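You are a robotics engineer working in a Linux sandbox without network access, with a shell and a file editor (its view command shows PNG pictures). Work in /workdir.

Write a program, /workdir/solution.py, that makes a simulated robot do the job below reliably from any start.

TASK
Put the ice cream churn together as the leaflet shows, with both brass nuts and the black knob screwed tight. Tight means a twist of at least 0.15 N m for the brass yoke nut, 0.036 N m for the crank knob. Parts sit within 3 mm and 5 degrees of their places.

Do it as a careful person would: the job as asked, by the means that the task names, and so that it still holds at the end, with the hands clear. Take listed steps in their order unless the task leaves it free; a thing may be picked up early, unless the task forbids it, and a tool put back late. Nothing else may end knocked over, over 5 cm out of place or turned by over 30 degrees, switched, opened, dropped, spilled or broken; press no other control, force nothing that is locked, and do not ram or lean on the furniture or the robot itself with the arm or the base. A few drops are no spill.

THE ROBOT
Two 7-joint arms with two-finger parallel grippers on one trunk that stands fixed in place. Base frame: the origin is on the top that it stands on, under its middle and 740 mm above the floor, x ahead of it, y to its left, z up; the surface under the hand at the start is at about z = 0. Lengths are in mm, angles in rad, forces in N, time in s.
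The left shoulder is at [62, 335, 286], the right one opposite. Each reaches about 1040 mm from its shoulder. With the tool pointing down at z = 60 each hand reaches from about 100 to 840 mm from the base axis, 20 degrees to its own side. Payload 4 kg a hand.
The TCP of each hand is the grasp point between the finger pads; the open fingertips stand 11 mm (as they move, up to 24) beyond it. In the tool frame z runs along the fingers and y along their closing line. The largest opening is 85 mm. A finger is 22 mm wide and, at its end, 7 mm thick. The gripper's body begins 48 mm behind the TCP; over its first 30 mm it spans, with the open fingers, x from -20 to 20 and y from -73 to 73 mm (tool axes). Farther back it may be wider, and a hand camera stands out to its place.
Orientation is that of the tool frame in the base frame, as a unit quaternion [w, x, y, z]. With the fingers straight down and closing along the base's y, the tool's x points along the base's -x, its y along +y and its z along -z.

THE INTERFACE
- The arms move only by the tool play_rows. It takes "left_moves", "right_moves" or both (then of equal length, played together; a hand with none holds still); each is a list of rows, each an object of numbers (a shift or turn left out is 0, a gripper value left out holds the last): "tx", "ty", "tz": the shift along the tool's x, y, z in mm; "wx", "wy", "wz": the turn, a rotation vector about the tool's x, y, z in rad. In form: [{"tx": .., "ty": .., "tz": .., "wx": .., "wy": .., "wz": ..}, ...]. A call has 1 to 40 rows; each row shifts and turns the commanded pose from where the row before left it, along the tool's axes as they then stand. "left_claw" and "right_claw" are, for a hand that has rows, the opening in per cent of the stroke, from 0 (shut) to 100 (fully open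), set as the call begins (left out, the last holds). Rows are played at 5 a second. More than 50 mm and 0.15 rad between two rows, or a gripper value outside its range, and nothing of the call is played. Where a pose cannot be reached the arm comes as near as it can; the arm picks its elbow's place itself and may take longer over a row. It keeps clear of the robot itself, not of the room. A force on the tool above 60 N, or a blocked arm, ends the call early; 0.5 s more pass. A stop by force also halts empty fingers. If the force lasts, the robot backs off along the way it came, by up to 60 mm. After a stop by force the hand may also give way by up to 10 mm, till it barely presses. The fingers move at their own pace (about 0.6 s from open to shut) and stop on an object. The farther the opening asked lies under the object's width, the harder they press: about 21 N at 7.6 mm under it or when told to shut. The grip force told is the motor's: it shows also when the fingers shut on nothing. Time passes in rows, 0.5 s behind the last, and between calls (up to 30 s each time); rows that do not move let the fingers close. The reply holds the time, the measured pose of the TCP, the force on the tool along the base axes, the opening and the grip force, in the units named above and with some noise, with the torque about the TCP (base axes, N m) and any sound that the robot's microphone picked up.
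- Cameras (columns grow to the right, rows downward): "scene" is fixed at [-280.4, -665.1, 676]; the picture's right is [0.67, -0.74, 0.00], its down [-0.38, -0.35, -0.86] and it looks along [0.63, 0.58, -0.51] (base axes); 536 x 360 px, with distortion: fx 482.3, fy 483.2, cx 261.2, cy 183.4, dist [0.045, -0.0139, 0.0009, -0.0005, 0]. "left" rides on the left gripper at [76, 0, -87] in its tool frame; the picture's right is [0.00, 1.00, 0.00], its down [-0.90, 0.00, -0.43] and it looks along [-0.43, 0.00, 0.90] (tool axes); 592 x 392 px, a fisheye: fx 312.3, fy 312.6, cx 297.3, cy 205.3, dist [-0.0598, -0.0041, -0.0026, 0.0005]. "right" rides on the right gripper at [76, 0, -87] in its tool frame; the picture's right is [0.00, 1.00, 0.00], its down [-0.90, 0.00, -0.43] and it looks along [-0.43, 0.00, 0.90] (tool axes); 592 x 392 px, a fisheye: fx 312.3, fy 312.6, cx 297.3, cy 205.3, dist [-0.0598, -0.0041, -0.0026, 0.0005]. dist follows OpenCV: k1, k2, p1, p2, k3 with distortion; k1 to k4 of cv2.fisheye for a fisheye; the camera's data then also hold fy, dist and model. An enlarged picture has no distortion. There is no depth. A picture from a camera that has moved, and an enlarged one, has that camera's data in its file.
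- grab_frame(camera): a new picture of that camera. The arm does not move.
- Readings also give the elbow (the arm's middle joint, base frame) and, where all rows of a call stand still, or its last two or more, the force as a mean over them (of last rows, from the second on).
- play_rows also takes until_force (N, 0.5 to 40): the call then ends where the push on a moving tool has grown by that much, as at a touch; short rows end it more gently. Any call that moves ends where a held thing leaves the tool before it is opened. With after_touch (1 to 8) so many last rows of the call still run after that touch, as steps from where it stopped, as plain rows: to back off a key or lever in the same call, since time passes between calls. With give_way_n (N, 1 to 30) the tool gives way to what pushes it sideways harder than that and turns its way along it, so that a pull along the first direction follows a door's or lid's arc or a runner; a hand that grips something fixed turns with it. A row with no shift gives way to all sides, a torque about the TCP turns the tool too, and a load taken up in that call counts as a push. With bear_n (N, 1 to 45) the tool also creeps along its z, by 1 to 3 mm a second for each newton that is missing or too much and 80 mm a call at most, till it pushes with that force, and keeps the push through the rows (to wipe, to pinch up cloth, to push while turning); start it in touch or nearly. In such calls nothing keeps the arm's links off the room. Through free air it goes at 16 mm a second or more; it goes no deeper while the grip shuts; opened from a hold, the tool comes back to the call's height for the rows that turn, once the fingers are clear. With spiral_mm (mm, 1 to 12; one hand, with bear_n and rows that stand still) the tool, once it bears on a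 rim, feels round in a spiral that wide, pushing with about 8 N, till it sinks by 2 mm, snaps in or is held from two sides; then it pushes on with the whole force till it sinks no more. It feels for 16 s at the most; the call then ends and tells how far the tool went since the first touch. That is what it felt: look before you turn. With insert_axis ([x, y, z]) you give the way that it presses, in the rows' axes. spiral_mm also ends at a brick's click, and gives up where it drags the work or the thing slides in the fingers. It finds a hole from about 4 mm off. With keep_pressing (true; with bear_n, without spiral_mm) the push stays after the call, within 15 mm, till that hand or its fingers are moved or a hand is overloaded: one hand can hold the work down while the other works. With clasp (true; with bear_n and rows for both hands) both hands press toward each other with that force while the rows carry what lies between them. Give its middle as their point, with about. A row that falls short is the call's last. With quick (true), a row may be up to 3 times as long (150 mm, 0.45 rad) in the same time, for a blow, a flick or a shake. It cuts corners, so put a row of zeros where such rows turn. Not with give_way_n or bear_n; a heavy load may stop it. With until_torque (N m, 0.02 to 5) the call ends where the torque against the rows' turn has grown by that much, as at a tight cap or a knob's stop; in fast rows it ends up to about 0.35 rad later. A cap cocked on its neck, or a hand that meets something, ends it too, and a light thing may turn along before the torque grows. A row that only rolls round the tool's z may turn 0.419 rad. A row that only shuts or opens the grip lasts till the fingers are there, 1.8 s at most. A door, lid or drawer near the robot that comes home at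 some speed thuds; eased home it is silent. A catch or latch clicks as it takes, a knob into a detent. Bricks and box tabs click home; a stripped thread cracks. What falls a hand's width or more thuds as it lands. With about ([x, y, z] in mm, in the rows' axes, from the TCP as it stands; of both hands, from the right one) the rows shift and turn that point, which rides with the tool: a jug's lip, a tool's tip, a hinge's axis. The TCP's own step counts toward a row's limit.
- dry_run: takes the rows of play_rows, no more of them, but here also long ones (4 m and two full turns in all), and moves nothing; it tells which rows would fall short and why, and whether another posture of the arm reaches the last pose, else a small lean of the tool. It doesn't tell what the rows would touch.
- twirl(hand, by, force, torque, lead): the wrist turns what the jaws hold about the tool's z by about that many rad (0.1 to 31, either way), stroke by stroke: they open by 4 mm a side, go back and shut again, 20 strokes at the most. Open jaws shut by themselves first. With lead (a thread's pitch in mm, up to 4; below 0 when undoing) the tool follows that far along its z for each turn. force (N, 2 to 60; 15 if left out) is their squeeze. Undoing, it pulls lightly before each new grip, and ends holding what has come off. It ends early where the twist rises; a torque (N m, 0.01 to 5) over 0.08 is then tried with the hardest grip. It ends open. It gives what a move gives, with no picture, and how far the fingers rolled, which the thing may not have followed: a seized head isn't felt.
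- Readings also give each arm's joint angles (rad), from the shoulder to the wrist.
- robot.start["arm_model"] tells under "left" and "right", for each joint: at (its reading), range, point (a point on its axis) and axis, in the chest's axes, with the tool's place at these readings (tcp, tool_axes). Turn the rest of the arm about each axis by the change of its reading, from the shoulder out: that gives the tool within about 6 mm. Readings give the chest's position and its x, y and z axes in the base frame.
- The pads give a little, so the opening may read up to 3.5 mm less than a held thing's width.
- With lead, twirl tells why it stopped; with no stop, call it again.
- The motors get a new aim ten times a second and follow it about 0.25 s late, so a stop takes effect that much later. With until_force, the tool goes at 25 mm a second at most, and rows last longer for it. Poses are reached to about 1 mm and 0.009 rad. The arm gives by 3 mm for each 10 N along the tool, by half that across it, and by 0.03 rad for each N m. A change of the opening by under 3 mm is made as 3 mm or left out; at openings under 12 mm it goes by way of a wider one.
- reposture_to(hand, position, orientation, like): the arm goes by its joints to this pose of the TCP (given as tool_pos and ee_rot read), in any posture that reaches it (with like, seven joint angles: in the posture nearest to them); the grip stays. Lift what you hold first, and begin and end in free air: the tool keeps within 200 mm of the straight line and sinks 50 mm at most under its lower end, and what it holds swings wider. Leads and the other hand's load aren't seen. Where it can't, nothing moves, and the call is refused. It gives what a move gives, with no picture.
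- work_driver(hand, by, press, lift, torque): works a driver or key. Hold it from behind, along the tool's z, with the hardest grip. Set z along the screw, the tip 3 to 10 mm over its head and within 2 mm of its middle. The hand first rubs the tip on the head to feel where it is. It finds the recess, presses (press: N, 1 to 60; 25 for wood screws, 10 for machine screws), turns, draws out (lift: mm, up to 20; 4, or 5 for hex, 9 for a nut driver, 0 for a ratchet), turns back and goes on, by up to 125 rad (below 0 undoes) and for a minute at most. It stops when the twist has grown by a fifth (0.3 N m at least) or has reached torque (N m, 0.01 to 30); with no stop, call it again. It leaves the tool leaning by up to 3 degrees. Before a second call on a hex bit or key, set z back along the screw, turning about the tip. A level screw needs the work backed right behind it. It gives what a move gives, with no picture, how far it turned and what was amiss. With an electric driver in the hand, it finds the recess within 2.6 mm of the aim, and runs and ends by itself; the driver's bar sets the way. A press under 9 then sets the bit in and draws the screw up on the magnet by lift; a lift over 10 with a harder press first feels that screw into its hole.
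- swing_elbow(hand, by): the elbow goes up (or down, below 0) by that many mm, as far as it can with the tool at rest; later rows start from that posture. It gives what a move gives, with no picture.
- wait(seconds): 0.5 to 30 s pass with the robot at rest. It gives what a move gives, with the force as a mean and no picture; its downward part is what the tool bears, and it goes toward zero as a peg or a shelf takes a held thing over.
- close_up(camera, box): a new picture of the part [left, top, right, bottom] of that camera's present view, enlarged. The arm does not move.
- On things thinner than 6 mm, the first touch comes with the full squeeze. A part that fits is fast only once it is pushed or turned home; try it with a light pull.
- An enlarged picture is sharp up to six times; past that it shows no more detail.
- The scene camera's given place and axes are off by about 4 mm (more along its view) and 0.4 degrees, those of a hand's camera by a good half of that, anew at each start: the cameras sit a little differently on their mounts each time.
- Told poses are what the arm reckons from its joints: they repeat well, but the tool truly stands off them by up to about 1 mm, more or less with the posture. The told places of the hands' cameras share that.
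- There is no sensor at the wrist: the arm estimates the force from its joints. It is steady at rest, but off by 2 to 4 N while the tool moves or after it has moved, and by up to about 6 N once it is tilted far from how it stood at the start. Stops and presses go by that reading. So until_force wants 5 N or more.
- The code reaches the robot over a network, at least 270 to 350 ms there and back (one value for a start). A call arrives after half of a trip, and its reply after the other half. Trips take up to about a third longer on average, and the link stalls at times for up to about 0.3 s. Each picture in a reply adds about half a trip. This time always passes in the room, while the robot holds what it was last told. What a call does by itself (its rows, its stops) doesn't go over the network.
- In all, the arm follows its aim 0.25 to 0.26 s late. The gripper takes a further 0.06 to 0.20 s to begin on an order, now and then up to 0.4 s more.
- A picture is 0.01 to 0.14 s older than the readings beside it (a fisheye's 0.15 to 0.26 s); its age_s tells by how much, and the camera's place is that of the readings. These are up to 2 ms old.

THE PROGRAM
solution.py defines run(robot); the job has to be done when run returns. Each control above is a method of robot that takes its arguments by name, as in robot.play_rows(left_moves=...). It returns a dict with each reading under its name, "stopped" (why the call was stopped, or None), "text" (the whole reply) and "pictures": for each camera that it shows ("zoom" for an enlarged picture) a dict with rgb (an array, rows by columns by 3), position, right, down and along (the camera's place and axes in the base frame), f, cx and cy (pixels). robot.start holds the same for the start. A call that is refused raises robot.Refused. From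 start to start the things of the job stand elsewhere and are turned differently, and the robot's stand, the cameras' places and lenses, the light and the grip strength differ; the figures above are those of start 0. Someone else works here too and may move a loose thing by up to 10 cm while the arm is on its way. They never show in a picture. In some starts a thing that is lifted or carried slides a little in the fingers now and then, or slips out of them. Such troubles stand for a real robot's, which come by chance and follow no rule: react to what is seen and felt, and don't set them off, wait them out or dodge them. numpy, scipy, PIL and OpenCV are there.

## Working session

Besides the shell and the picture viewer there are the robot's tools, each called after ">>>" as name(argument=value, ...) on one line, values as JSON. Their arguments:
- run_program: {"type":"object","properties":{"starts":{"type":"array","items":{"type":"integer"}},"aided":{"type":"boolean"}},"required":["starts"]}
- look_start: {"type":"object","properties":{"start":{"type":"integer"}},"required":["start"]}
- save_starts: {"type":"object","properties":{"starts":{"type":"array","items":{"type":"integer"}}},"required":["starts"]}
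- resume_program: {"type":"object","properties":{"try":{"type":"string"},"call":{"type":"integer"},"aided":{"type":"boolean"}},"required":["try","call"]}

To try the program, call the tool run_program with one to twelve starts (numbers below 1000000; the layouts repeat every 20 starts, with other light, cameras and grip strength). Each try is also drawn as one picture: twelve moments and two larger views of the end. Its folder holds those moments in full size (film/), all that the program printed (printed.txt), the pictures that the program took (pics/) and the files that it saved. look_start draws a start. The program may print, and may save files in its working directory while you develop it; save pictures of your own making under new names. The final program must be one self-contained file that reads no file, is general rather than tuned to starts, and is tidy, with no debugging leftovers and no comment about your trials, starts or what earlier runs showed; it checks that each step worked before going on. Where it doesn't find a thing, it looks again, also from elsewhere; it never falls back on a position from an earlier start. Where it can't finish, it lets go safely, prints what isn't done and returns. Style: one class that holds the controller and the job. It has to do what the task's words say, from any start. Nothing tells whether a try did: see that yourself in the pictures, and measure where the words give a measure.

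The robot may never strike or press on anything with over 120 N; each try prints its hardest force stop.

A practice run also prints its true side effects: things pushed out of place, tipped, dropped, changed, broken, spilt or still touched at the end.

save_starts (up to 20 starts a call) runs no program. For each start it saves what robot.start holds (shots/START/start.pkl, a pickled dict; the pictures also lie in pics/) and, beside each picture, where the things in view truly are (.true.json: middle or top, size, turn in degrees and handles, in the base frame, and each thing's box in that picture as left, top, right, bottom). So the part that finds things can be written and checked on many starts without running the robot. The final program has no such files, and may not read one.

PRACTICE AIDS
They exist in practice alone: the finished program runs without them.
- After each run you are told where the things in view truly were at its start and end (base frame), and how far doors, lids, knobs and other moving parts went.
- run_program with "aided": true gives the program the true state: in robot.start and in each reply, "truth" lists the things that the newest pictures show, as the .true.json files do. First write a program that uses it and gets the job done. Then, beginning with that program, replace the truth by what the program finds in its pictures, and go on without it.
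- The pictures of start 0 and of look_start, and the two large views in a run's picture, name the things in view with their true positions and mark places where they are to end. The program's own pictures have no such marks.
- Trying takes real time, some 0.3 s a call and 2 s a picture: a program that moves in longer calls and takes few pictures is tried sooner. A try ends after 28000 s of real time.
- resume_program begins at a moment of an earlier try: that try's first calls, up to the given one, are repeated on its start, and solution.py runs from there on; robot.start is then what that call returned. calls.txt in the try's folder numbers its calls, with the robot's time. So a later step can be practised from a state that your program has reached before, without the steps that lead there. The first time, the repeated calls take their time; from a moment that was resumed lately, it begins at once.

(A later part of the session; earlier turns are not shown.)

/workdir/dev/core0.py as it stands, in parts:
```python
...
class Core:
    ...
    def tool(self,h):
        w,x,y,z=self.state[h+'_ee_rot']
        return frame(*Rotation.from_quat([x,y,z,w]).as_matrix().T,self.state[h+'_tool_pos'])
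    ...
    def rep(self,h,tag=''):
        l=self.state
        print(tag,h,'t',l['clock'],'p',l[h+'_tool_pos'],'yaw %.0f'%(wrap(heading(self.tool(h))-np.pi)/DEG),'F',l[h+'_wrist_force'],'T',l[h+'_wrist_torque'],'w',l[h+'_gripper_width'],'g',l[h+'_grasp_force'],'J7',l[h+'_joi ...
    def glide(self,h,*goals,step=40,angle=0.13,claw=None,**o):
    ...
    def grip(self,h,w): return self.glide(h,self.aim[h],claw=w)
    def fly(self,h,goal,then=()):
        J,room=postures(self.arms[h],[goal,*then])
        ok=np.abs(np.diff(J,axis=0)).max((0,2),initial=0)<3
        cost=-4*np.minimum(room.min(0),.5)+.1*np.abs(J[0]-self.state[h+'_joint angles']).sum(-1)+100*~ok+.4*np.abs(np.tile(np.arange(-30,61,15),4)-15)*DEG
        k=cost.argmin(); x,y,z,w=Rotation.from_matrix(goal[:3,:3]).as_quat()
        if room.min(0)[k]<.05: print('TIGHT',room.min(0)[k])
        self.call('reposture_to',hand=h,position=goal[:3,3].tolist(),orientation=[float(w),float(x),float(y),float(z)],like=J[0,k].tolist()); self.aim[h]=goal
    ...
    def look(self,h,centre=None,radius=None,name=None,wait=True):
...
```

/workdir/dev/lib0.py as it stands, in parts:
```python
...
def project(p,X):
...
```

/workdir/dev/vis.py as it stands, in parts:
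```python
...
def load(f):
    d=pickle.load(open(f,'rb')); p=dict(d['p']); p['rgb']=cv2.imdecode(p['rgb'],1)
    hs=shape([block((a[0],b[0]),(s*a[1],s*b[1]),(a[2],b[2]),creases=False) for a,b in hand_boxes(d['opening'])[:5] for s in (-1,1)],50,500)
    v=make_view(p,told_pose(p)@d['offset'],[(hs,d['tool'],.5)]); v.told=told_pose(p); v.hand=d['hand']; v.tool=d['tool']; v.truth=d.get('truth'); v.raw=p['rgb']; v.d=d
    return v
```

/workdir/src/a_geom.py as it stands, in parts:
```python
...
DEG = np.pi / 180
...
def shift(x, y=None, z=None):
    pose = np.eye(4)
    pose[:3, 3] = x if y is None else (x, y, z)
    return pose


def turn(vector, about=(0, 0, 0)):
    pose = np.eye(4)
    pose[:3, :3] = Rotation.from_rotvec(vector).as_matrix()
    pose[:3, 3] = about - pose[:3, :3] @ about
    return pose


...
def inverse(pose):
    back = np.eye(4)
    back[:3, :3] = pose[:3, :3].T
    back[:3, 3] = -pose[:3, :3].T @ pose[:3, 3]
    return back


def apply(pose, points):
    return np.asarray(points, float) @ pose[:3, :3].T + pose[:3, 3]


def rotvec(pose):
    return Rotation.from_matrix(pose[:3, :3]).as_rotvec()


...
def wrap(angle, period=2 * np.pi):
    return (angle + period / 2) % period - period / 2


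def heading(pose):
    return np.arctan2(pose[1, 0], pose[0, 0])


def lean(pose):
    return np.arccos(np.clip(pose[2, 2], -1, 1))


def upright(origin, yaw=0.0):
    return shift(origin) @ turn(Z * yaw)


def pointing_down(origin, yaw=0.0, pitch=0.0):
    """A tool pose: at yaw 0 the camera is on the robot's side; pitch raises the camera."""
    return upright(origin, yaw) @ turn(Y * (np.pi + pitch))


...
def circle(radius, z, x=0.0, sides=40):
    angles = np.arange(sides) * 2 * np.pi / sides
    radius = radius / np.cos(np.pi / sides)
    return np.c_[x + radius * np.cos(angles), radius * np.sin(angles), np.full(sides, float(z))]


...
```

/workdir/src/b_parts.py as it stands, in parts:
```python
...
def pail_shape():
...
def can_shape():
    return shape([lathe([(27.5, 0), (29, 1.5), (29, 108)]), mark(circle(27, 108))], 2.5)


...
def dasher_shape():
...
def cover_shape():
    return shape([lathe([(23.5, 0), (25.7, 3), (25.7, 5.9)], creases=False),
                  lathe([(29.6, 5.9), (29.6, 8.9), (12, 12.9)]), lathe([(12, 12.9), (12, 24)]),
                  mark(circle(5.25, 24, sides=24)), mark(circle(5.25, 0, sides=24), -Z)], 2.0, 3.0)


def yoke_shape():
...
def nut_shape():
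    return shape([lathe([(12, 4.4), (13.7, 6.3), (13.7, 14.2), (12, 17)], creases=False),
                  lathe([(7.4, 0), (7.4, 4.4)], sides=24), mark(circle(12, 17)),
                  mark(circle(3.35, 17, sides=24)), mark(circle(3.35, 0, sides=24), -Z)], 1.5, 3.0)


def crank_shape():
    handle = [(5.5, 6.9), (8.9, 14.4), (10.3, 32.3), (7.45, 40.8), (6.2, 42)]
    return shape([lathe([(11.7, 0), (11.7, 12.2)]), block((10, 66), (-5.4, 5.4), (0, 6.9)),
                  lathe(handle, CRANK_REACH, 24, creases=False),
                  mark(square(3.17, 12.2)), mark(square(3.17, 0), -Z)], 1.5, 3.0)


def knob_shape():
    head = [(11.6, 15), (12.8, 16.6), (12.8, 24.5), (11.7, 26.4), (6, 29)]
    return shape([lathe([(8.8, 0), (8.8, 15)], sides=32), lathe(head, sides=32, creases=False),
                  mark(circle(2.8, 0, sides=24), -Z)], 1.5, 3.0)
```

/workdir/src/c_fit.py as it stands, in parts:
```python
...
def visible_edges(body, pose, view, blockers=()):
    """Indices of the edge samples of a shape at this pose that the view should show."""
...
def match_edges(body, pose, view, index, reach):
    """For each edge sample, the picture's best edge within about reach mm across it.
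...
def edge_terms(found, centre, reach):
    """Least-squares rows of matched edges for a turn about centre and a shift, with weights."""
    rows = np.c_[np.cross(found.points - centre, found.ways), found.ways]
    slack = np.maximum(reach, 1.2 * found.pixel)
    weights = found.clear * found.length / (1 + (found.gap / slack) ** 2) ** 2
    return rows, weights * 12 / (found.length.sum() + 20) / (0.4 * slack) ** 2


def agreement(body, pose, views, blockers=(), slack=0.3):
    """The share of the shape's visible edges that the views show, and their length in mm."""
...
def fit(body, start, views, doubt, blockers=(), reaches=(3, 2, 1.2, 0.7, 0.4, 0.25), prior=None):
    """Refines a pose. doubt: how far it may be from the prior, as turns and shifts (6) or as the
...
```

```bash
cd /workdir && cat src/b_parts.py src/c_fit.py src/d_arm.py
```

```text
# ---------------------------------------------------------------- the things

STUD_X, STUD_TOP, LUG_TOP = 88.1, 144.0, 123.0
FOOT, BAR_TOP, YOKE_TOP = 5.5, 26.6, 35.0
DASHER_TOP, CRANK_REACH, BOARD_TOP = 165.0, 56.1, 9.0


def pail_shape():
    pieces = [mark(circle(radius, z, sides=60))
              for radius, z in ((74.1, 122), (65, 122), (40.1, 33.6), (36.9, 33.6), (63.7, 0))]
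    for k in range(20):
        pieces.append(solid([(radius * np.cos(angle), radius * np.sin(angle), z)
                             for angle in np.array([k - 0.02, k + 1.02]) * np.pi / 10
                             for radius, z in ((73.6, 122), (66.5, 122), (63.7, 0), (54, 0))], seen=False))
    pieces.append(lathe([(55, 0), (55, 13.5)], sides=16, seen=False))
    for side in (-1, 1):
        pieces += [block((side * 70.3, side * 100.9), (-12.8, 12.8), (109, LUG_TOP), creases=False),
                   lathe([(3, LUG_TOP), (3, 143), (2, STUD_TOP)], side * STUD_X, 24, creases=False)]
    return shape(pieces, 3.0)


def can_shape():
    return shape([lathe([(27.5, 0), (29, 1.5), (29, 108)]), mark(circle(27, 108))], 2.5)


def shaft_pieces(start):
    return [lathe([(4.45, start), (4.45, 140.6), (3.5, 141.6)], sides=24, creases=False),
            block((-2.9, 2.9), (-2.9, 2.9), (141.6, 153.2)),
            lathe([(2.5, 153.2), (2.5, 164), (1.6, DASHER_TOP)], sides=24, creases=False)]


def dasher_shape():
    pieces = shaft_pieces(0)
    for side in (-1, 1):
        bars = [((side * 18.1, side * 24.65), (-1.8, 1.8), (2.3, 84.9))]
        bars += [((side * 4, side * 18.1), (-1.4, 1.4), z) for z in ((0, 6.6), (38.5, 45.8), (77.7, 84.5))]
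        for out, across, z in bars:
            pieces += [block(out, across, z, creases=False), block(across, out, z, creases=False)]
    return shape(pieces, 2.5, 4.0)


def cover_shape():
    return shape([lathe([(23.5, 0), (25.7, 3), (25.7, 5.9)], creases=False),
                  lathe([(29.6, 5.9), (29.6, 8.9), (12, 12.9)]), lathe([(12, 12.9), (12, 24)]),
                  mark(circle(5.25, 24, sides=24)), mark(circle(5.25, 0, sides=24), -Z)], 2.0, 3.0)


def yoke_shape():
    pieces = [lathe([(25.85, 20.9), (25.85, 31.8), (10, YOKE_TOP)], creases=False),
              mark(circle(5.05, YOKE_TOP, sides=24))]
    for side in (-1, 1):
        pieces += [block((side * 69.9, side * 101), (-14, 14), (0, FOOT)),
                   block((side * 63.3, side * 69.9), (-14, 14), (0, 24.6), creases=False),
                   block((side * 15, side * 69.6), (-14, 14), (19, BAR_TOP)),
                   mark(circle(3.95, FOOT, side * STUD_X, 24))]
    return shape(pieces, 2.5, 4.0)


def nut_shape():
    return shape([lathe([(12, 4.4), (13.7, 6.3), (13.7, 14.2), (12, 17)], creases=False),
                  lathe([(7.4, 0), (7.4, 4.4)], sides=24), mark(circle(12, 17)),
                  mark(circle(3.35, 17, sides=24)), mark(circle(3.35, 0, sides=24), -Z)], 1.5, 3.0)


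def crank_shape():
    handle = [(5.5, 6.9), (8.9, 14.4), (10.3, 32.3), (7.45, 40.8), (6.2, 42)]
    return shape([lathe([(11.7, 0), (11.7, 12.2)]), block((10, 66), (-5.4, 5.4), (0, 6.9)),
                  lathe(handle, CRANK_REACH, 24, creases=False),
                  mark(square(3.17, 12.2)), mark(square(3.17, 0), -Z)], 1.5, 3.0)


def knob_shape():
    head = [(11.6, 15), (12.8, 16.6), (12.8, 24.5), (11.7, 26.4), (6, 29)]
    return shape([lathe([(8.8, 0), (8.8, 15)], sides=32), lathe(head, sides=32, creases=False),
                  mark(circle(2.8, 0, sides=24), -Z)], 1.5, 3.0)


# ---------------------------------------------------------------- fitting a shape to pictures

def visible_edges(body, pose, view, blockers=()):
    """Indices of the edge samples of a shape at this pose that the view should show."""
    eye = apply(inverse(pose), view.pose[:3, 3])
    front = np.einsum("nkj,nj->nk", body.normals, eye - body.points) > 0
    index = np.flatnonzero((front[:, 0] != front[:, 1]) | (body.sharp & front[:, 0]))
    index = index[in_picture(view, project(view, apply(pose, body.points[index])))]
    index = index[~hidden(body.solids, body.points[index], eye, -0.15)]
    for other, where, margin in (*blockers, *view.blockers):
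        back = inverse(where)
        points = apply(back @ pose, body.points[index])
        index = index[~hidden(other.solids, points, apply(back, view.pose[:3, 3]), margin)]
    return index


def match_edges(body, pose, view, index, reach):
    """For each edge sample, the picture's best edge within about reach mm across it.

    Gives the sample, the direction in which it should move, by how much, how clear the edge is
    (0 to 1), and the size of a pixel there.
    """
    points = apply(pose, body.points[index])
    pixels = project(view, points)
    slopes = np.stack([project(view, points + 0.1 * axis) - pixels for axis in (X, Y, Z)], -1) / 0.1
    along = np.einsum("nij,nj->ni", slopes, body.tangents[index] @ pose[:3, :3].T)
    across = unit(along)[:, ::-1] * (1, -1)
    ways = np.einsum("ni,nij->nj", across, slopes)
    pixel = 1 / norm(ways)
    spread = np.maximum(reach / pixel, 1.2)
    steps = np.arange(-(half := int(min(2.5 * spread.max(), 60)) + 2), half + 1)
    grid = pixels[:, None] + steps[:, None] * across[:, None]
    aside = 1.5 * unit(along)[:, None]
    before, middle, after = (sample(view.image, grid + k * aside) for k in (-1, 0, 1))
    rise = norm(np.gradient(before + middle + after, axis=1)) / 3
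    sideways = norm(after - before) / 3
    clear = rise ** 2 / (rise ** 2 + 4 * sideways ** 2 + view.noise ** 2)
    peak = (rise >= np.roll(rise, 1, 1)) & (rise > np.roll(rise, -1, 1))
    peak[:, [0, -1]] = False
    merit = peak * clear * rise ** 0.3 * np.exp(-0.5 * (steps / spread[:, None]) ** 2)
    best = np.clip(merit.argmax(1), 1, len(steps) - 2)
    row = np.arange(len(index))
    a, b, c = (rise[row, best + k] for k in (-1, 0, 1))
    offset = steps[best] + np.clip((a - c) / (2 * (a - 2 * b + c) - 1e-6), -0.5, 0.5)
    return Record(points=points, ways=unit(ways), gap=offset * pixel, pixel=pixel,
                  clear=clear[row, best] * peak[row, best],
                  length=body.lengths[index] * norm(along) * pixel)


def edge_terms(found, centre, reach):
    """Least-squares rows of matched edges for a turn about centre and a shift, with weights."""
    rows = np.c_[np.cross(found.points - centre, found.ways), found.ways]
    slack = np.maximum(reach, 1.2 * found.pixel)
    weights = found.clear * found.length / (1 + (found.gap / slack) ** 2) ** 2
    return rows, weights * 12 / (found.length.sum() + 20) / (0.4 * slack) ** 2


def agreement(body, pose, views, blockers=(), slack=0.3):
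    """The share of the shape's visible edges that the views show, and their length in mm."""
    shown = total = 0.0
    for view in views:
        index = visible_edges(body, pose, view, blockers)
        if len(index):
            found = match_edges(body, pose, view, index, slack)
            close = np.exp(-0.5 * (found.gap / np.maximum(slack, found.pixel)) ** 2)
            shown += found.length @ (found.clear * close)
            total += found.length.sum()
    return shown / (total + 20), total


def fit(body, start, views, doubt, blockers=(), reaches=(3, 2, 1.2, 0.7, 0.4, 0.25), prior=None):
    """Refines a pose. doubt: how far it may be from the prior, as turns and shifts (6) or as the
    inverse of their covariance (6 x 6), in the base frame about the shape's middle."""
    pose, prior = start, start if prior is None else prior
    stiffness = np.diag(np.asarray(doubt, float) ** -2) if np.ndim(doubt) == 1 else doubt
    for k, reach in enumerate(reaches):
        if k % 2 == 0:
            seen = [(view, visible_edges(body, pose, view, blockers)) for view in views]
        for _ in range(2):
            centre = apply(pose, body.centre)
            away = np.r_[rotvec(pose @ inverse(prior)), centre - apply(prior, body.centre)]
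            matrix, vector = stiffness.copy(), -stiffness @ away
            for view, index in seen:
                if len(index):
                    found = match_edges(body, pose, view, index, reach)
                    rows, weights = edge_terms(found, centre, reach)
                    matrix += rows.T * weights @ rows
                    vector += rows.T * weights @ found.gap
            step = np.linalg.solve(matrix, vector)
            pose = shift(step[3:]) @ turn(step[:3], centre) @ pose
    return pose


def make_view(picture, pose, blockers=()):
    """A picture prepared for matching, taken from the camera pose given."""
    raw = picture["rgb"].astype(np.float32)
    image = cv2.GaussianBlur(raw, (0, 0), 0.9)
    grain = np.median(norm(np.gradient(image[::3], axis=1)[:, ::3]))
    fisheye = picture["dist"] if picture.get("model") == "fisheye" else None
    return Record(image=image, pose=pose, fisheye=fisheye, noise=float(np.clip(2.0 * grain, 1.5, 4)),
                  focal=np.array([picture["f"], picture.get("fy", picture["f"])]),
                  middle=np.array([picture["cx"], picture["cy"]]), blockers=list(blockers))


def told_pose(picture):
    axes = np.c_[picture["right"], picture["down"], picture["along"]]
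    return frame(*Rotation.from_matrix(axes).as_matrix().T, picture["position"])


# ---------------------------------------------------------------- the arms

def arm_layout(model, chest):
    """Shoulder, link lengths, joint senses and limits, from the arm's model stretched upright."""
    points = np.array([*model["point"], model["tcp"]], float)
    axes = np.array(model["axis"], float)
    for joint, angle in enumerate(model["at"]):
        back = turn(-angle * axes[joint], points[joint])
        points[joint + 1:] = apply(back, points[joint + 1:])
        axes[joint + 1:] = axes[joint + 1:] @ back[:3, :3].T
    return Record(shoulder=np.r_[points[0, :2], points[1, 2]] + chest, links=np.diff(points[1::2, 2]),
                  senses=np.sign(axes[:, 1] + axes[:, 2]), limits=np.array(model["range"])[:, 1])


def euler_angles(matrices):
    """Both sets of z-y-z angles of rotation matrices."""
    first = np.arctan2(matrices[..., 1, 2], matrices[..., 0, 2])
    second = np.arccos(np.clip(matrices[..., 2, 2], -1, 1))
    third = np.arctan2(matrices[..., 2, 1], -matrices[..., 2, 0])
    return wrap(np.stack([np.stack([first, second, third], -1),
                          np.stack([first + np.pi, -second, third + np.pi], -1)], -2))


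def postures(arm, poses):
    """Joint angles (pose, posture, joint) that reach the poses with the elbow up, and the room that
    each posture leaves to the limits, in rad."""
    poses = np.asarray(poses)[:, None]
    upper, fore, hand = arm.links
    line = poses[..., :3, 3] - hand * poses[..., :3, 2] - arm.shoulder
    span, line = norm(line)[..., None], unit(line)
    near = np.minimum((upper ** 2 - fore ** 2 + span ** 2) / (2 * span), upper - 0.01)
    up = unit(Z - line * line[..., 2:])
    out = np.cross(up, line) * np.sign(arm.shoulder[1])
    swing = np.arange(-30, 61, 15)[:, None] * DEG
    elbow = near * line + np.sqrt(upper ** 2 - near ** 2) * (np.cos(swing) * up + np.sin(swing) * out)
    first, second = unit(elbow), unit(span * line - elbow)
    hinge = unit(np.cross(first, second))
    shoulder, forearm = (np.stack([np.cross(hinge, link), hinge, link], -1) for link in (first, second))
    bend = np.arccos(np.clip((first * second).sum(-1), -1, 1))[..., None]
    inner = euler_angles(shoulder)
    outer = euler_angles(forearm.swapaxes(-1, -2) @ poses[..., :3, :3] * (-1, -1, 1))
    joints = np.concatenate([np.concatenate([inner[..., i, :], bend, outer[..., j, :]], -1)
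                             for i, j in product((0, 1), (0, 1))], 1) * arm.senses
    room = (arm.limits - np.abs(joints)).min(-1)
    return joints, np.minimum(room, (upper + fore - 8 - span[..., 0]) / 120)


def between(start, goal, step, angle, long_way=False):
    """Poses from start (left out) to goal along a straight line, turning evenly."""
    spin = rotvec(goal @ inverse(start))
    if long_way:
        spin = spin - 2 * np.pi * unit(spin)
    line = goal[:3, 3] - start[:3, 3]
    count = int(max(1, np.ceil(norm(line) / step), np.ceil(norm(spin) / angle)))
    return [shift(line * k / count) @ turn(spin * k / count, start[:3, 3]) @ start
            for k in range(1, count + 1)]


def rows_through(poses):
    """The rows that lead from the first pose through the others."""
    steps = (inverse(a) @ b for a, b in zip(poses, poses[1:]))
    return [dict(zip(("tx", "ty", "tz", "wx", "wy", "wz"), map(float, (*step[:3, 3], *rotvec(step)))))
            for step in steps]


def box_gaps(boxes, points):
    """Each box's distance to the nearest of the points (tool frame); below 0 where one is inside."""
    if not len(points):
        return np.full(len(boxes), 100.0)
    points = np.c_[points[:, 0], np.abs(points[:, 1]), points[:, 2]]
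    low = np.where(boxes[:, 0] == 0, (0, -99, 0), boxes[:, 0])
    outside = np.maximum(low[:, None] - points, points - boxes[:, 1, None])
    return (norm(np.maximum(outside, 0)) + np.minimum(outside.max(-1), 0)).min(1)
```

```bash
cd /workdir && cat dev/core0.py dev/e1.py dev/env.py dev/vis.py dev/build.sh dev/bundle.py
```

```text
np.set_printoptions(precision=2,suppress=True,linewidth=170)
import time,pickle
class Core:
    def __init__(self, robot):
        self.robot=robot; self.state=dict(robot.start)
        self.arms={h:arm_layout(robot.start['arm_model'][h],robot.start['chest position']) for h in HANDS}
        self.aim={h:self.tool(h) for h in HANDS}
        self.lens={h:make_view(robot.start['pictures'][h],np.eye(4)) for h in HANDS}
        self.mount={h:inverse(self.tool(h))@told_pose(robot.start['pictures'][h]) for h in HANDS}
        self.offset={h:np.eye(4) for h in HANDS}
        self.truth={}; self.note(robot.start); self.k=0
    def note(self,r):
        for t in r.get('truth') or []:
            n=t['name']
            if n=='brass yoke nut': n+=' L' if t['centre'][1]>self.truth['ice cream pail']['centre'][1] else ' R'
            self.truth[n]=t
    def call(self,name,**a):
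        r=getattr(self.robot,name)(**a); self.note(r)
        if 'clock' in r: self.state=r
        return r
    def tool(self,h):
        w,x,y,z=self.state[h+'_ee_rot']
        return frame(*Rotation.from_quat([x,y,z,w]).as_matrix().T,self.state[h+'_tool_pos'])
    def opening(self,h): return self.state[h+'_gripper_width']
    def rep(self,h,tag=''):
        l=self.state
        print(tag,h,'t',l['clock'],'p',l[h+'_tool_pos'],'yaw %.0f'%(wrap(heading(self.tool(h))-np.pi)/DEG),'F',l[h+'_wrist_force'],'T',l[h+'_wrist_torque'],'w',l[h+'_gripper_width'],'g',l[h+'_grasp_force'],'J7',l[h+'_joint angles'][6],[x for x in l['text'].split('\n') if not x.startswith(('left_','right_','chest','clock','left joints','right joints'))])
    def glide(self,h,*goals,step=40,angle=0.13,claw=None,**o):
        poses=[self.aim[h]]
        for g in goals: poses+=between(poses[-1],g,step,angle)
        rows=rows_through(poses)
        if claw is not None: o[h+'_claw']=float(np.clip(claw/0.85,0,100))
        for k in range(0,len(rows),40):
            r=self.call('play_rows',**{h+'_moves':rows[k:k+40]},**o)
            if r['stopped'] or 'out of reach' in r['text']:
                self.aim[h]=self.tool(h); return r
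        self.aim[h]=self.tool(h) if 'bear_n' in o else goals[-1]
        return r
    def grip(self,h,w): return self.glide(h,self.aim[h],claw=w)
    def fly(self,h,goal,then=()):
        J,room=postures(self.arms[h],[goal,*then])
        ok=np.abs(np.diff(J,axis=0)).max((0,2),initial=0)<3
        cost=-4*np.minimum(room.min(0),.5)+.1*np.abs(J[0]-self.state[h+'_joint angles']).sum(-1)+100*~ok+.4*np.abs(np.tile(np.arange(-30,61,15),4)-15)*DEG
        k=cost.argmin(); x,y,z,w=Rotation.from_matrix(goal[:3,:3]).as_quat()
        if room.min(0)[k]<.05: print('TIGHT',room.min(0)[k])
        self.call('reposture_to',hand=h,position=goal[:3,3].tolist(),orientation=[float(w),float(x),float(y),float(z)],like=J[0,k].tolist()); self.aim[h]=goal
    def hand_shape(self,h):
        return shape([block((a[0],b[0]),(s*a[1],s*b[1]),(a[2],b[2]),creases=False) for a,b in hand_boxes(self.opening(h))[:5] for s in (-1,1)],50,500)
    def look(self,h,centre=None,radius=None,name=None,wait=True):
        if wait: self.call('wait',seconds=.5)
        lens=self.lens[h]; lens.pose=self.tool(h)@self.mount[h]@self.offset[h]
        if centre is None: uv,half=np.array([296.,196]),196
        else:
            uv=project(lens,np.array([centre],float))[0]; half=np.clip(lens.focal[0]*np.arcsin(min(1,radius/norm(centre-lens.pose[:3,3]))),50,196)
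        uv=np.clip(uv,half,np.array([592,392])-half)
        p=self.call('close_up',camera=h,box=[int(v) for v in (*(uv-half),*(uv+half))])['pictures']['zoom']
        v=make_view(p,told_pose(p)@self.offset[h],[(self.hand_shape(h),self.tool(h),.5)]); v.told=told_pose(p); v.hand=h; v.tool=self.tool(h)
        if name: pickle.dump(dict(p={k:(a if k!='rgb' else cv2.imencode('.png',a)[1]) for k,a in p.items()},hand=h,tool=self.tool(h),opening=self.opening(h),offset=self.offset[h],truth=dict(self.truth)),open(name+'.pkl','wb'))
        return v
def run(robot):
    b=Core(robot); t0=time.time()
    park={'left':pointing_down((330,560,380)),'right':pointing_down((330,-520,380))}
    b.fly('left',park['left'])
    P=np.array(b.truth['ice cream pail']['centre'])
    for h,cy,s in (('right',-190,-1),('left',310,1)):
        for k,(dx,dy,yaw,pitch) in enumerate([(-40,0,0,8),(20,110,-90,0),(70,0,180,0),(20,-130,90,0)]):
            b.fly(h,pointing_down((330+dx,cy+s*dy,360),s*yaw*DEG,pitch*DEG)); b.look(h,name=f's_{h}{k}')
        poses=[pointing_down((P[0],P[1],270),y*DEG) for y in (0,90,180,270)]
        for k,T in enumerate(poses):
            b.fly(h,shift(0,0,70)@T if k==0 else T)
            if k==0: b.glide(h,T)
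            b.look(h,P+[0,0,30],115,name=f'c_{h}{k}')
        b.glide(h,shift(0,0,90)@T)
        b.fly(h,park[h])
    print(time.time()-t0)
import pickle,glob,sys,time,json,os
for _f in sorted(glob.glob('/workdir/src/*.py'))+['/workdir/dev/vis.py']: exec(compile(open(_f).read(),_f,'exec')) if not open(_f).read().startswith('    ') else None
np.set_printoptions(precision=2,suppress=True,linewidth=170)
def overlay(view,items,scale=1):
    im=np.clip(view.image[:,:,::-1],0,255).astype(np.uint8).copy()
    if scale!=1: im=cv2.resize(im,None,fx=scale,fy=scale,interpolation=cv2.INTER_CUBIC)
    for body,pose,bl in items:
        idx=visible_edges(body,pose,view,bl)
        if not len(idx): continue
        f=match_edges(body,pose,view,idx,0.3); ok=f.clear*np.exp(-.5*(f.gap/np.maximum(.3,f.pixel))**2)
        for (u,v),o in zip((project(view,f.points)+.5)*scale-.5,ok):
            cv2.circle(im,(int(u*8),int(v*8)),9,(0,255,0) if o>.4 else (255,0,255),-1,cv2.LINE_AA,3)
    return im
def tile(ims,out,cols,size=None,flip=True,labels=None):
    o=[]
    for k,im in enumerate(ims):
        if flip: im=im[::-1,::-1].copy()
        if size: s=size/max(im.shape[:2]); im=cv2.resize(im,None,fx=s,fy=s,interpolation=cv2.INTER_AREA)
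        if labels: cv2.putText(im,str(labels[k]),(4,16),0,.5,(255,0,0),2)
        o.append(im)
    H=max(i.shape[0] for i in o); W=max(i.shape[1] for i in o)
    o=[cv2.copyMakeBorder(i,0,H-i.shape[0],0,W-i.shape[1],0) for i in o]
    while len(o)%cols: o.append(o[0]*0)
    cv2.imwrite(out,np.vstack([np.hstack(o[i:i+cols]) for i in range(0,len(o),cols)]))
def load(f):
    d=pickle.load(open(f,'rb')); p=dict(d['p']); p['rgb']=cv2.imdecode(p['rgb'],1)
    hs=shape([block((a[0],b[0]),(s*a[1],s*b[1]),(a[2],b[2]),creases=False) for a,b in hand_boxes(d['opening'])[:5] for s in (-1,1)],50,500)
    v=make_view(p,told_pose(p)@d['offset'],[(hs,d['tool'],.5)]); v.told=told_pose(p); v.hand=d['hand']; v.tool=d['tool']; v.truth=d.get('truth'); v.raw=p['rgb']; v.d=d
    return v
#!/bin/bash
cd /workdir; cat src/*.py "$@" > solution.py; python3 -m py_compile solution.py && wc -l solution.py
import pickle,glob,sys,time,json,os
for f in ('src/a_geom.py','src/c_fit.py','dev/vis.py','dev/dims.py'): exec(open(f).read())
np.set_printoptions(precision=2,suppress=True,linewidth=160)
NM=dict(pail='ice cream pail',can='cream can',dasher='ice cream dasher',cover='can cover',yoke='churn yoke',crank='ice cream crank',nut='brass yoke nut R',knob='crank knob')
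D={n:dict(d) for n,d in D0.items()}
KNOWN={('pail','sz'):144,('pail','lx1'):101,('can','h'):108,('can','r'):29,('dasher','h'):165,('dasher','b1'):25,('cover','h'):24,('yoke','L'):101,('yoke','h'):35,('nut','h'):17,('knob','h'):29,('crank','z4'):42}
obs=[];poses={};cams={}
files=[(f,f.split('/')[-1].split('_')[0],f.split('_')[-1][0]) for f in sorted(glob.glob('runs/008_start5/*.pkl'))]
A='runs/005_start0/'
files+=[(A+a+'.pkl',n,h) for a,n,h in [('pail_top','pail','l'),('pail_obl','pail','l'),('pail_in','pail','l'),('pail_in2','pail','l'),('can_top','can','l'),('can_obl','can','l'),('dash_top','dasher','l'),('dash_obl','dasher','l'),('dash_obl_top','dasher','l'),('dash_obl_bot','dasher','l'),('cover_top','cover','l'),('cover_obl','cover','l'),('knob_top','knob','r'),('knob_obl','knob','r'),('nut_obl','nut','r'),('yoke_top','yoke','r'),('yoke_obl','yoke','r')]]
for f,n,h in files:
    p,t,l=pickle.load(open(f,'rb')); t=t[NM[n]]; run=f.split('/')[1]
    key=(run,n,tuple(t['centre'])); body=shape(build(n,D[n]),1.5,100)
    if key not in poses: poses[key]=[upright(t['centre'],t['yaw']*DEG)@shift(-body.centre),t]; 
    if t['tilt']==0: poses[key][0][2,3]=t['foot_top_z'][0]
    else: poses[key][0]=upright(t['centre'],t['yaw']*DEG)@turn(-Y*3*DEG)@shift(-body.centre)
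    cams.setdefault((run,h),np.eye(4))
    v=make_view(p,told_pose(p)); obs.append(Record(f=f,n=n,key=key,cam=(run,h),v=v,told=v.pose,s=np.zeros(3)))
ix={};N=0
for k in poses: ix[k]=N;N+=6
for k in cams: ix[k]=N;N+=6
for o in obs: ix[o.f]=N;N+=3
for n in D:
    for k in D[n]: ix[n,k,0]=N;N+=1
feat=lambda b:np.c_[b.points,np.abs(b.normals.sum(1)),np.abs(b.tangents)]
for it,reach in enumerate([3,3,2,2,1.5,1.2,1,.7,.7,.5,.5,.4,.4,.3,.3,.3,.25,.25]):
    M=np.zeros((N,N));V=np.zeros(N)
    def prior(i,val,s): M[i,i]+=s**-2; V[i]-=val*s**-2
    S={n:shape(build(n,D[n]),1.5,100) for n in D}; J={}
    for n in D:
        cols=[]
        for k in D[n]:
            if it>=3:
                b=shape(build(n,{**D[n],k:D[n][k]+.02}),1.5,100); j=cKDTree(feat(b)).query(feat(S[n]))[1]; dd=b.points[j]-S[n].points
                dd-=S[n].tangents*(dd*S[n].tangents).sum(1)[:,None]; dd[norm(dd)>.06]=0; cols.append(dd/.02)
            else: cols.append(S[n].points*0)
            prior(ix[n,k,0],D[n][k]-KNOWN.get((n,k),D0[n][k]),.1 if (n,k) in KNOWN else 1.)
        J[n]=np.stack(cols,-1)
    for k,(P,t) in poses.items():
        i=ix[k]; r=np.cross(Z,P[:3,2]); c=apply(P,S[k[1]].centre)-t['centre']
        if t['tilt']==0: prior(i,r[0],3e-4);prior(i+1,r[1],3e-4);prior(i+5,P[2,3]-t['foot_top_z'][0],.05)
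        else: prior(i,0,.1);prior(i+1,0,.1);prior(i+5,c[2],1)
        prior(i+2,0,.05);prior(i+3,c[0],1);prior(i+4,c[1],1)
    for k,Cm in cams.items():
        for j,(val,s) in enumerate(zip(np.r_[rotvec(Cm),Cm[:3,3]],[.004]*3+[2]*3)): prior(ix[k]+j,val,s)
    for o in obs:
        P=poses[o.key][0]; o.v.pose=shift(o.s)@o.told@cams[o.cam]; b=S[o.n]
        idx=visible_edges(b,P,o.v); f=match_edges(b,P,o.v,idx,reach); rows,w=edge_terms(f,P[:3,3],reach)
        R=o.v.pose[:3,:3]
        rc=-np.c_[np.cross(f.points-o.v.pose[:3,3],f.ways)@R,f.ways@R]
        rd=np.einsum('ni,nik->nk',f.ways@P[:3,:3],J[o.n][idx])
        Aa=np.c_[rows,rc,-f.ways,rd]; ii=np.r_[ix[o.key]+np.arange(6),ix[o.cam]+np.arange(6),ix[o.f]+np.arange(3),[ix[o.n,k,0] for k in D[o.n]]]
        w=w*6; M[np.ix_(ii,ii)]+=Aa.T*w@Aa; V[ii]+=Aa.T*w@f.gap
        for j in range(3): prior(ix[o.f]+j,o.s[j],.5)
    x=np.linalg.solve(M,V)
    for k in poses: i=ix[k]; P=poses[k][0]; poses[k][0]=shift(x[i+3:i+6])@turn(x[i:i+3],P[:3,3])@P
    for k in cams: i=ix[k]; cams[k]=cams[k]@shift(x[i+3:i+6])@turn(x[i:i+3])
    for o in obs: o.s=o.s+x[ix[o.f]:ix[o.f]+3]
    for n in D:
        for k in D[n]: D[n][k]+=x[ix[n,k,0]]
sd=np.sqrt(np.diag(np.linalg.inv(M)))
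for n in D: print(n,' '.join(f"{k}={D[n][k]:.2f}"+('?' if sd[ix[n,k,0]]>.3 else '') for k in D[n]))
for k,Cm in cams.items(): print(k,rotvec(Cm)*1000,Cm[:3,3])
json.dump(D,open('dev/D.json','w'))
ims={}
for o in obs:
    P=poses[o.key][0]; b=shape(build(o.n,D[o.n]),1.5,100); o.v.pose=shift(o.s)@o.told@cams[o.cam]; nm=o.f.split('/')[-1][:-4]
    if 0: print(nm,'%.2f'%agreement(b,P,[o.v])[0],o.s,end=' | ')
    ims[nm]=overlay(o.v,[(b,P,())])
pickle.dump(ims,open('tmp/ims.pkl','wb'))
L=['pail_ro80','pail_obl','yoke_r120','yoke_obl']
tile([ims[k] for k in L],'tmp/a.png',4,500,labels=L)
```

```bash
cd /workdir && ls runs && cat dev/k0.py | head -60 && python3 -c "
import json,glob
for t in json.load(open(glob.glob('shots/5/pics/*scene.true.json')[0])): print(t)
" | cut -c1-420; head -20 runs/009_start1/calls.txt | cut -c1-200
```

```text
002_start1
003_start0
004_start0
005_start0
006_start5
007_start5
008_start5
009_start1
009_start3
import pickle,numpy as np
from scipy.spatial.transform import Rotation as Rot
np.set_printoptions(precision=2,suppress=True,linewidth=160)
for st in (0,5,13):
  s=pickle.load(open(f'shots/{st}/start.pkl','rb'))
  print(s['chest position'],s['chest axes'])
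  for h in ('left','right'):
    m=s['arm_model'][h]
    P=np.array(m['point']+[m['tcp']]);A=np.array(m['axis']+m['tool_axes'])
    for j in range(7):
        R=Rot.from_rotvec(-m['at'][j]*A[j]).as_matrix()
        P[j+1:]=(P[j+1:]-P[j])@R.T+P[j]; A[j+1:]=A[j+1:]@R.T
    if st==0: print(h,P.tolist().__repr__()[:0],P.round(1).tolist(),A.round(2).tolist(),sep='\n')
    else: print(P[[1,3,5,7]].round(1).tolist())
for st in range(20):
  s=pickle.load(open(f'shots/{st}/start.pkl','rb'))
  print(st,s['left_tool_pos'],s['left_ee_rot'],s['left_joint angles'],s['right_tool_pos'],s['right_joint angles'],[s['pictures']['left'][k] for k in ('f','cx','cy')],s['pictures']['left']['rgb'].shape[:2],s['chest position'])
time_s
things
1 15.0 s reposture_to
2 17.5 s reposture_to
3 18.8 s wait
4 19.1 s close_up
5 32.6 s reposture_to
6 33.9 s wait
7 34.2 s close_up
8 38.8 s reposture_to
9 40.1 s wait
10 40.4 s close_up
11 45.3 s reposture_to
12 46.6 s wait
13 46.9 s close_up
14 51.4 s reposture_to
15 52.6 s play_rows
16 53.9 s wait
17 54.2 s close_up
18 67.5 s reposture_to
19 68.9 s wait
20 69.2 s close_up
```

```bash
cd /workdir && python3 -c "
import json,glob
for t in json.load(open(glob.glob('shots/5/pics/*scene.true.json')[0]))['things']: print(t)
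" | cut -c1-420; cat dev/lib0.py | head -40
```

```text
{'name': 'ice cream pail', 'centre': [305.0, 63.0, 72.0], 'size': [202.0, 144.0, 144.0], 'yaw': 91.0, 'tilt': 0, 'foot_top_z': [0.0, 144.0], 'box': [237, 173, 297, 241]}
{'name': 'cream can', 'centre': [460.0, 370.0, 63.0], 'size': [58.0, 58.0, 108.0], 'yaw': -22.0, 'tilt': 0, 'foot_top_z': [9.0, 117.0], 'box': [224, 104, 245, 140]}
{'name': 'ice cream dasher', 'centre': [467.0, 262.0, 92.0], 'size': [50.0, 50.0, 165.0], 'yaw': 97.0, 'tilt': 0, 'foot_top_z': [9.0, 174.0], 'box': [253, 113, 266, 155]}
{'name': 'can cover', 'centre': [300.0, 319.0, 21.0], 'size': [59.0, 59.0, 24.0], 'yaw': -169.0, 'tilt': 0, 'foot_top_z': [9.0, 33.0], 'box': [198, 159, 218, 174]}
{'name': 'churn yoke', 'centre': [357.0, -235.0, 27.0], 'size': [202.0, 49.0, 35.0], 'yaw': 0.0, 'tilt': 0, 'foot_top_z': [9.0, 44.0], 'box': [330, 251, 389, 313]}
{'name': 'ice cream crank', 'centre': [458.0, -157.0, 30.0], 'size': [78.0, 24.0, 42.0], 'yaw': 88.0, 'tilt': 0, 'foot_top_z': [9.0, 51.0], 'box': [349, 220, 373, 247]}
{'name': 'brass yoke nut', 'centre': [294.0, 254.0, 18.0], 'size': [27.0, 27.0, 17.0], 'yaw': -10.0, 'tilt': 0, 'foot_top_z': [9.0, 26.0], 'box': [215, 175, 225, 184]}
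{'name': 'brass yoke nut', 'centre': [365.0, -78.0, 18.0], 'size': [27.0, 27.0, 17.0], 'yaw': 53.0, 'tilt': 0, 'foot_top_z': [9.0, 26.0], 'box': [312, 232, 322, 242]}
{'name': 'crank knob', 'centre': [267.0, -86.0, 24.0], 'size': [26.0, 26.0, 29.0], 'yaw': 55.0, 'tilt': 0, 'foot_top_z': [9.0, 38.0], 'box': [289, 255, 300, 267]}
{'name': 'right churn board', 'centre': [355.0, -175.0, 5.0], 'size': [200.0, 220.0, 9.0], 'yaw': -90.0, 'tilt': 0, 'foot_top_z': [0.0, 9.0], 'box': [285, 217, 398, 326]}
{'name': 'churn leaflet', 'centre': [615.0, 60.0, 133.0], 'size': [420.0, 193.0, 265.0], 'yaw': -90.0, 'tilt': 0, 'foot_top_z': [0.0, 265.0], 'box': [269, 54, 437, 223]}
{'name': 'small yellow t-shirt', 'centre': [483.0, 530.0, 38.0], 'corners': [[417.0, 622.0, 12.0], [396.0, 449.0, 12.0], [549.0, 470.0, 26.0], [550.0, 590.0, 5.0]], 'top_z': 120.0, 'own_corners': [[483.0, 518.0, 27.0], [497.0, 536.0, 5.0], [424.0, 552.0, 5.0], [565.0, 570.0, 7.0]], 'lies_open': 0.18, 'neck': [490.0, 591.0, 5.0], 'box': [181, 78, 237, 127]}
{'name': 'ironing basket', 'centre': [480.0, 537.0, 23.0], 'size': [245.0, 205.0, 45.0], 'yaw': 0.0, 'tilt': 0, 'foot_top_z': [0.0, 45.0], 'box': [166, 72, 251, 137]}
{'name': 'left churn board', 'centre': [368.0, 292.0, 5.0], 'size': [200.0, 220.0, 9.0], 'yaw': -93.0, 'tilt': 0, 'foot_top_z': [0.0, 9.0], 'box': [184, 134, 277, 201]}
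import numpy as np, cv2, time, pickle
from scipy.spatial.transform import Rotation as Rot
np.set_printoptions(precision=2,suppress=True,linewidth=160)
DOWN=np.diag([-1.,1,-1])
CAMP=np.array([76.,0,-87]); 
CAMR=np.array([[0,1,0],[-0.9018,0,-0.4322],[-0.4322,0,0.9018]]).T
def rz(a): return Rot.from_rotvec([0,0,a]).as_matrix()
def ry(a): return Rot.from_rotvec([0,a,0]).as_matrix()
def rx(a): return Rot.from_rotvec([a,0,0]).as_matrix()
def down(deg): return rz(np.radians(deg))@DOWN
class B:
    def __init__(s,robot):
        s.r=robot; s.last=dict(robot.start); s.truth={}; s.upd(robot.start); s.n=0
    def upd(s,r):
        for k,v in r.items(): s.last[k]=v
        for t in r.get('truth') or []:
            n=t['name']
            if n=='brass yoke nut': n+=' L' if t['centre'][1]>100 else ' R'
            s.truth[n]=t
        return r
    def pose(s,h):
        q=s.last[h+'_ee_rot']
        return np.array(s.last[h+'_tool_pos'],float),Rot.from_quat([*q[1:],q[0]]).as_matrix()
    def rep(s,h,tag=''):
        l=s.last
        print(tag,h,'t',l['clock'],'p',l[h+'_tool_pos'],'q',l[h+'_ee_rot'],'F',l[h+'_wrist_force'],'T',l[h+'_wrist_torque'],'w',l[h+'_gripper_width'],'g',l[h+'_grasp_force'],'J',l[h+'_joint angles'],'stop',l['stopped'], s.extra())
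    def extra(s):
        return [x for x in s.last['text'].split('\n') if not any(x.startswith(p) for p in ('left_','right_','chest','clock','left joints','right joints'))]
    def rows(s,h,p,R,step=40,ang=0.13):
        p0,R0=s.pose(h)
        if R is None: R=R0
        rv=Rot.from_matrix(R0.T@R).as_rotvec()
        d=np.array(p,float)-p0
        n=int(max(1,np.ceil(np.linalg.norm(d)/step),np.ceil(np.linalg.norm(rv)/ang)))
        out=[]
        for i in range(n):
            Ri=R0@Rot.from_rotvec(rv*i/n).as_matrix()
            t=Ri.T@d/n
            out.append(dict(zip(('tx','ty','tz','wx','wy','wz'),map(float,[*t,*(rv/n)]))))
        return out
```

```bash
cd /workdir && cat >> src/c_fit.py <<'EOF'
def calibrate(body, start, views):
    """Finds how a camera truly sits on its mount, and the pose of a thing that stands on the table,
    from views of that thing from all round."""
    pose, offset = start, np.eye(4)
    stiffness = np.diag(np.array([1e-3, 1e-3, 0.1, 10, 10, 0.1, 0.004, 0.004, 0.004, 2, 2, 3]) ** -2)
    for reach in (4, 4, 3, 3, 2, 2, 1.2, 1.2, 0.7, 0.7, 0.5, 0.4, 0.4):
        away = np.r_[rotvec(pose @ inverse(start)), pose[:3, 3] - start[:3, 3], rotvec(offset), offset[:3, 3]]
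        matrix, vector = stiffness.copy(), -stiffness @ away
        for view in views:
            view.pose = view.told @ offset
            found = match_edges(body, pose, view, visible_edges(body, pose, view), reach)
            rows, weights = edge_terms(found, pose[:3, 3], reach)
            axes, eye = view.pose[:3, :3], view.pose[:3, 3]
            rows = np.c_[rows, -np.cross(found.points - eye, found.ways) @ axes, -found.ways @ axes]
            matrix += 4 * rows.T * weights @ rows
            vector += 4 * rows.T * weights @ found.gap
        step = np.linalg.solve(matrix, vector)
        pose = shift(step[3:6]) @ turn(step[:3], pose[:3, 3]) @ pose
        offset = offset @ shift(step[9:]) @ turn(step[6:9])
    for view in views:
        view.pose = view.told @ offset
    return pose, offset


EOF
cat > dev/core1.py <<'EOF'
SH=dict(pail=pail_shape(),can=can_shape(),dasher=dasher_shape(),cover=cover_shape(),yoke=yoke_shape(),nutL=nut_shape(),nutR=nut_shape(),crank=crank_shape(),knob=knob_shape())
NM=dict(pail='ice cream pail',can='cream can',dasher='ice cream dasher',cover='can cover',yoke='churn yoke',crank='ice cream crank',nutR='brass yoke nut R',nutL='brass yoke nut L',knob='crank knob')
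FLAT=[.003,.003,.1,3,3,.3]
def show(T): return f"{T[:3,3]} yaw {heading(T)/DEG:.1f} lean {lean(T)/DEG:.1f}"
class Dev(Core):
    def __init__(self,robot,ck=None):
        self.n=0; self.pose={}; self.held={}; self.pics=0
        if ck is None: Core.__init__(self,robot)
        else:
            self.__dict__.update(pickle.load(open(ck,'rb'))); self.robot=robot
    def call(self,name,**a):
        self.n+=1; return Core.call(self,name,**a)
    def save(self,tag):
        pickle.dump({k:v for k,v in self.__dict__.items() if k!='robot'},open(f'ck_{tag}.pkl','wb')); print('CK',tag,self.n,self.state['clock'])
    def true(self,n):
        t=self.truth[NM[n]]; T=upright(t['centre'],t['yaw']*DEG)@shift(-SH[n].centre); T[2,3]=t['foot_top_z'][0]; return T
    def tr(self,*ns):
        for n in ns: t=self.truth[NM[n]]; print('  true',n,{k:v for k,v in t.items() if k not in('name','box','size')})
    def shot(self,v,items,name):
        im=np.clip(v.image[:,:,::-1],0,255).astype(np.uint8).copy()
        for body,pose,bl in items:
            idx=visible_edges(body,pose,v,bl)
            if not len(idx): continue
            f=match_edges(body,pose,v,idx,0.3); ok=f.clear*np.exp(-.5*(f.gap/np.maximum(.3,f.pixel))**2)
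            for (u,w),o in zip(project(v,f.points),ok): cv2.circle(im,(int(u*8),int(w*8)),9,(0,255,0) if o>.4 else (255,0,255),-1,cv2.LINE_AA,3)
        self.pics+=1; cv2.imwrite(f'o{self.pics:03d}_{name}.png',im[::-1,::-1])
    def go(self,h,T,then=(),up=330):
        A=self.aim[h].copy()
        if A[2,3]<up-5: A[2,3]=up; self.glide(h,A)
        B=T.copy(); B[2,3]=max(up,T[2,3]); self.fly(h,B,[T,*then])
        if B[2,3]!=T[2,3]: self.glide(h,T)
    def calib(self,h):
        P=self.pose.get('pail',self.true('pail')); vs=[]
        for k,y in enumerate((0,90,180,270)):
            T=pointing_down((*P[:2,3],270),y*DEG)
            self.go(h,T,up=340 if k==0 else 270); vs.append(self.look(h,P[:3,3]+[0,0,100],115,name=f'c_{h}{k}'))
        P,self.offset[h]=calibrate(SH['pail'],P,vs); self.pose['pail']=P
        print('calib',h,show(P),rotvec(self.offset[h])*1000,self.offset[h][:3,3],agreement(SH['pail'],P,vs))
    def two(self,h,T,centre,radius,name):
        vs=[]
        for k,s in enumerate((-45,45)):
            self.glide(h,T@shift(0,s,0)); vs.append(self.look(h,centre,radius,name=f'{name}{k}'))
        self.glide(h,T); return vs
    def pick(self,h,n,site,width,yaw,above,wide=24,pitch=0,local=True):
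        P=self.true(n); G=lambda P:pointing_down(apply(P,site),yaw+(heading(P) if local else 0),pitch)
        T=G(P)@shift(0,0,-above); self.go(h,T,[G(P)]); self.grip(h,85)
        vs=self.two(h,T,apply(P,SH[n].centre),SH[n].radius+12,'p_'+n)
        P=fit(SH[n],P,vs,FLAT); print('found',n,show(P),agreement(SH[n],P,vs)); self.shot(vs[0],[(SH[n],P,())],n)
        self.glide(h,G(P)@shift(0,0,-30),claw=min(85,width+wide)); self.glide(h,G(P),until_force=10); self.grip(h,0); self.rep(h,'gripped')
        self.held[n]=inverse(self.tool(h))@P
        self.glide(h,shift(0,0,60)@G(P))
    def inhand(self,h,n,bl=()):
        T=self.tool(h); P=T@self.held[n]; v=self.look(h,apply(P,SH[n].centre),SH[n].radius+5,name='h_'+n); T=self.tool(h)
        P=fit(SH[n],T@self.held[n],[v],[.02,.02,.05,1,1,.7],bl,reaches=(2,1.2,.7,.4,.25,.25)); H=inverse(T)@P
        print('inhand',n,H[:3,3],'was',self.held[n][:3,3],'rot',rotvec(H@inverse(self.held[n]))/DEG,agreement(SH[n],P,[v],bl)); self.held[n]=H; self.shot(v,[(SH[n],P,bl)],'h_'+n)
    def stack(self,*ns): return [(SH[n],self.pose[n],.5) for n in ns]
    def refit(self,vs,n,doubt,others,extra=()):
        bl=self.stack(*others)+list(extra); P=self.pose[n]=fit(SH[n],self.pose[n],vs,doubt,bl); print('refit',n,show(P),agreement(SH[n],P,vs,bl)); self.shot(vs[-1],[(SH[n],P,bl)],'r_'+n); return P
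EOF
cat > dev/e2.py <<'EOF'
def run(robot):
    b=Dev(robot); t0=time.time()
    park={'left':pointing_down((330,560,380)),'right':pointing_down((330,-520,380))}
    b.fly('left',park['left']); b.calib('right'); b.go('right',park['right']); b.calib('left'); b.save('cal')
    h='left'; P=b.pose['pail']
    def put(n,goal,rise,yaw):
        H=b.held[n]; T=goal@inverse(H); T=turn(Z*wrap(yaw-wrap(heading(T)-np.pi)),goal[:3,3])@T
        return T
    b.pick(h,'can',(0,0,98),58,0,90,local=False); b.inhand(h,'can')
    T=put('can',upright((*P[:2,3],14)),0,-60*DEG); b.go(h,shift(0,0,150)@T,[T]); b.glide(h,shift(0,0,30)@T); b.glide(h,shift(0,0,-4)@T,until_force=8); b.rep(h,'can down')
    b.pose['can']=b.tool(h)@b.held['can']; print(show(b.pose['can'])); b.grip(h,70); b.glide(h,shift(0,0,120)@T); b.save('can')
    b.pick(h,'dasher',(0,0,150),9,-90*DEG,70); b.inhand(h,'dasher')
    C=b.pose['can']; T=put('dasher',upright((*C[:2,3],16)),0,-60*DEG); b.go(h,shift(0,0,140)@T,[T],up=360); b.glide(h,shift(0,0,112)@T); b.look(h,name='d_over'); b.glide(h,shift(0,0,-4)@T,until_force=8); b.rep(h,'dasher down')
    b.pose['dasher']=b.tool(h)@b.held['dasher']; print(show(b.pose['dasher'])); b.grip(h,40); b.glide(h,shift(0,0,60)@T)
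    vs=b.two(h,shift(0,0,60)@T,C[:3,3]+[0,0,120],70,'t_dasher'); b.refit(vs,'can',[.003,.003,.1,2,2,.5],['pail','dasher']); b.refit(vs,'dasher',[.02,.02,.1,2,2,1],['pail','can']); b.tr('can','dasher','pail'); b.save('dasher')
    print(time.time()-t0)
EOF
dev/build.sh dev/core0.py dev/core1.py dev/e2.py
```

```text
643 solution.py
```

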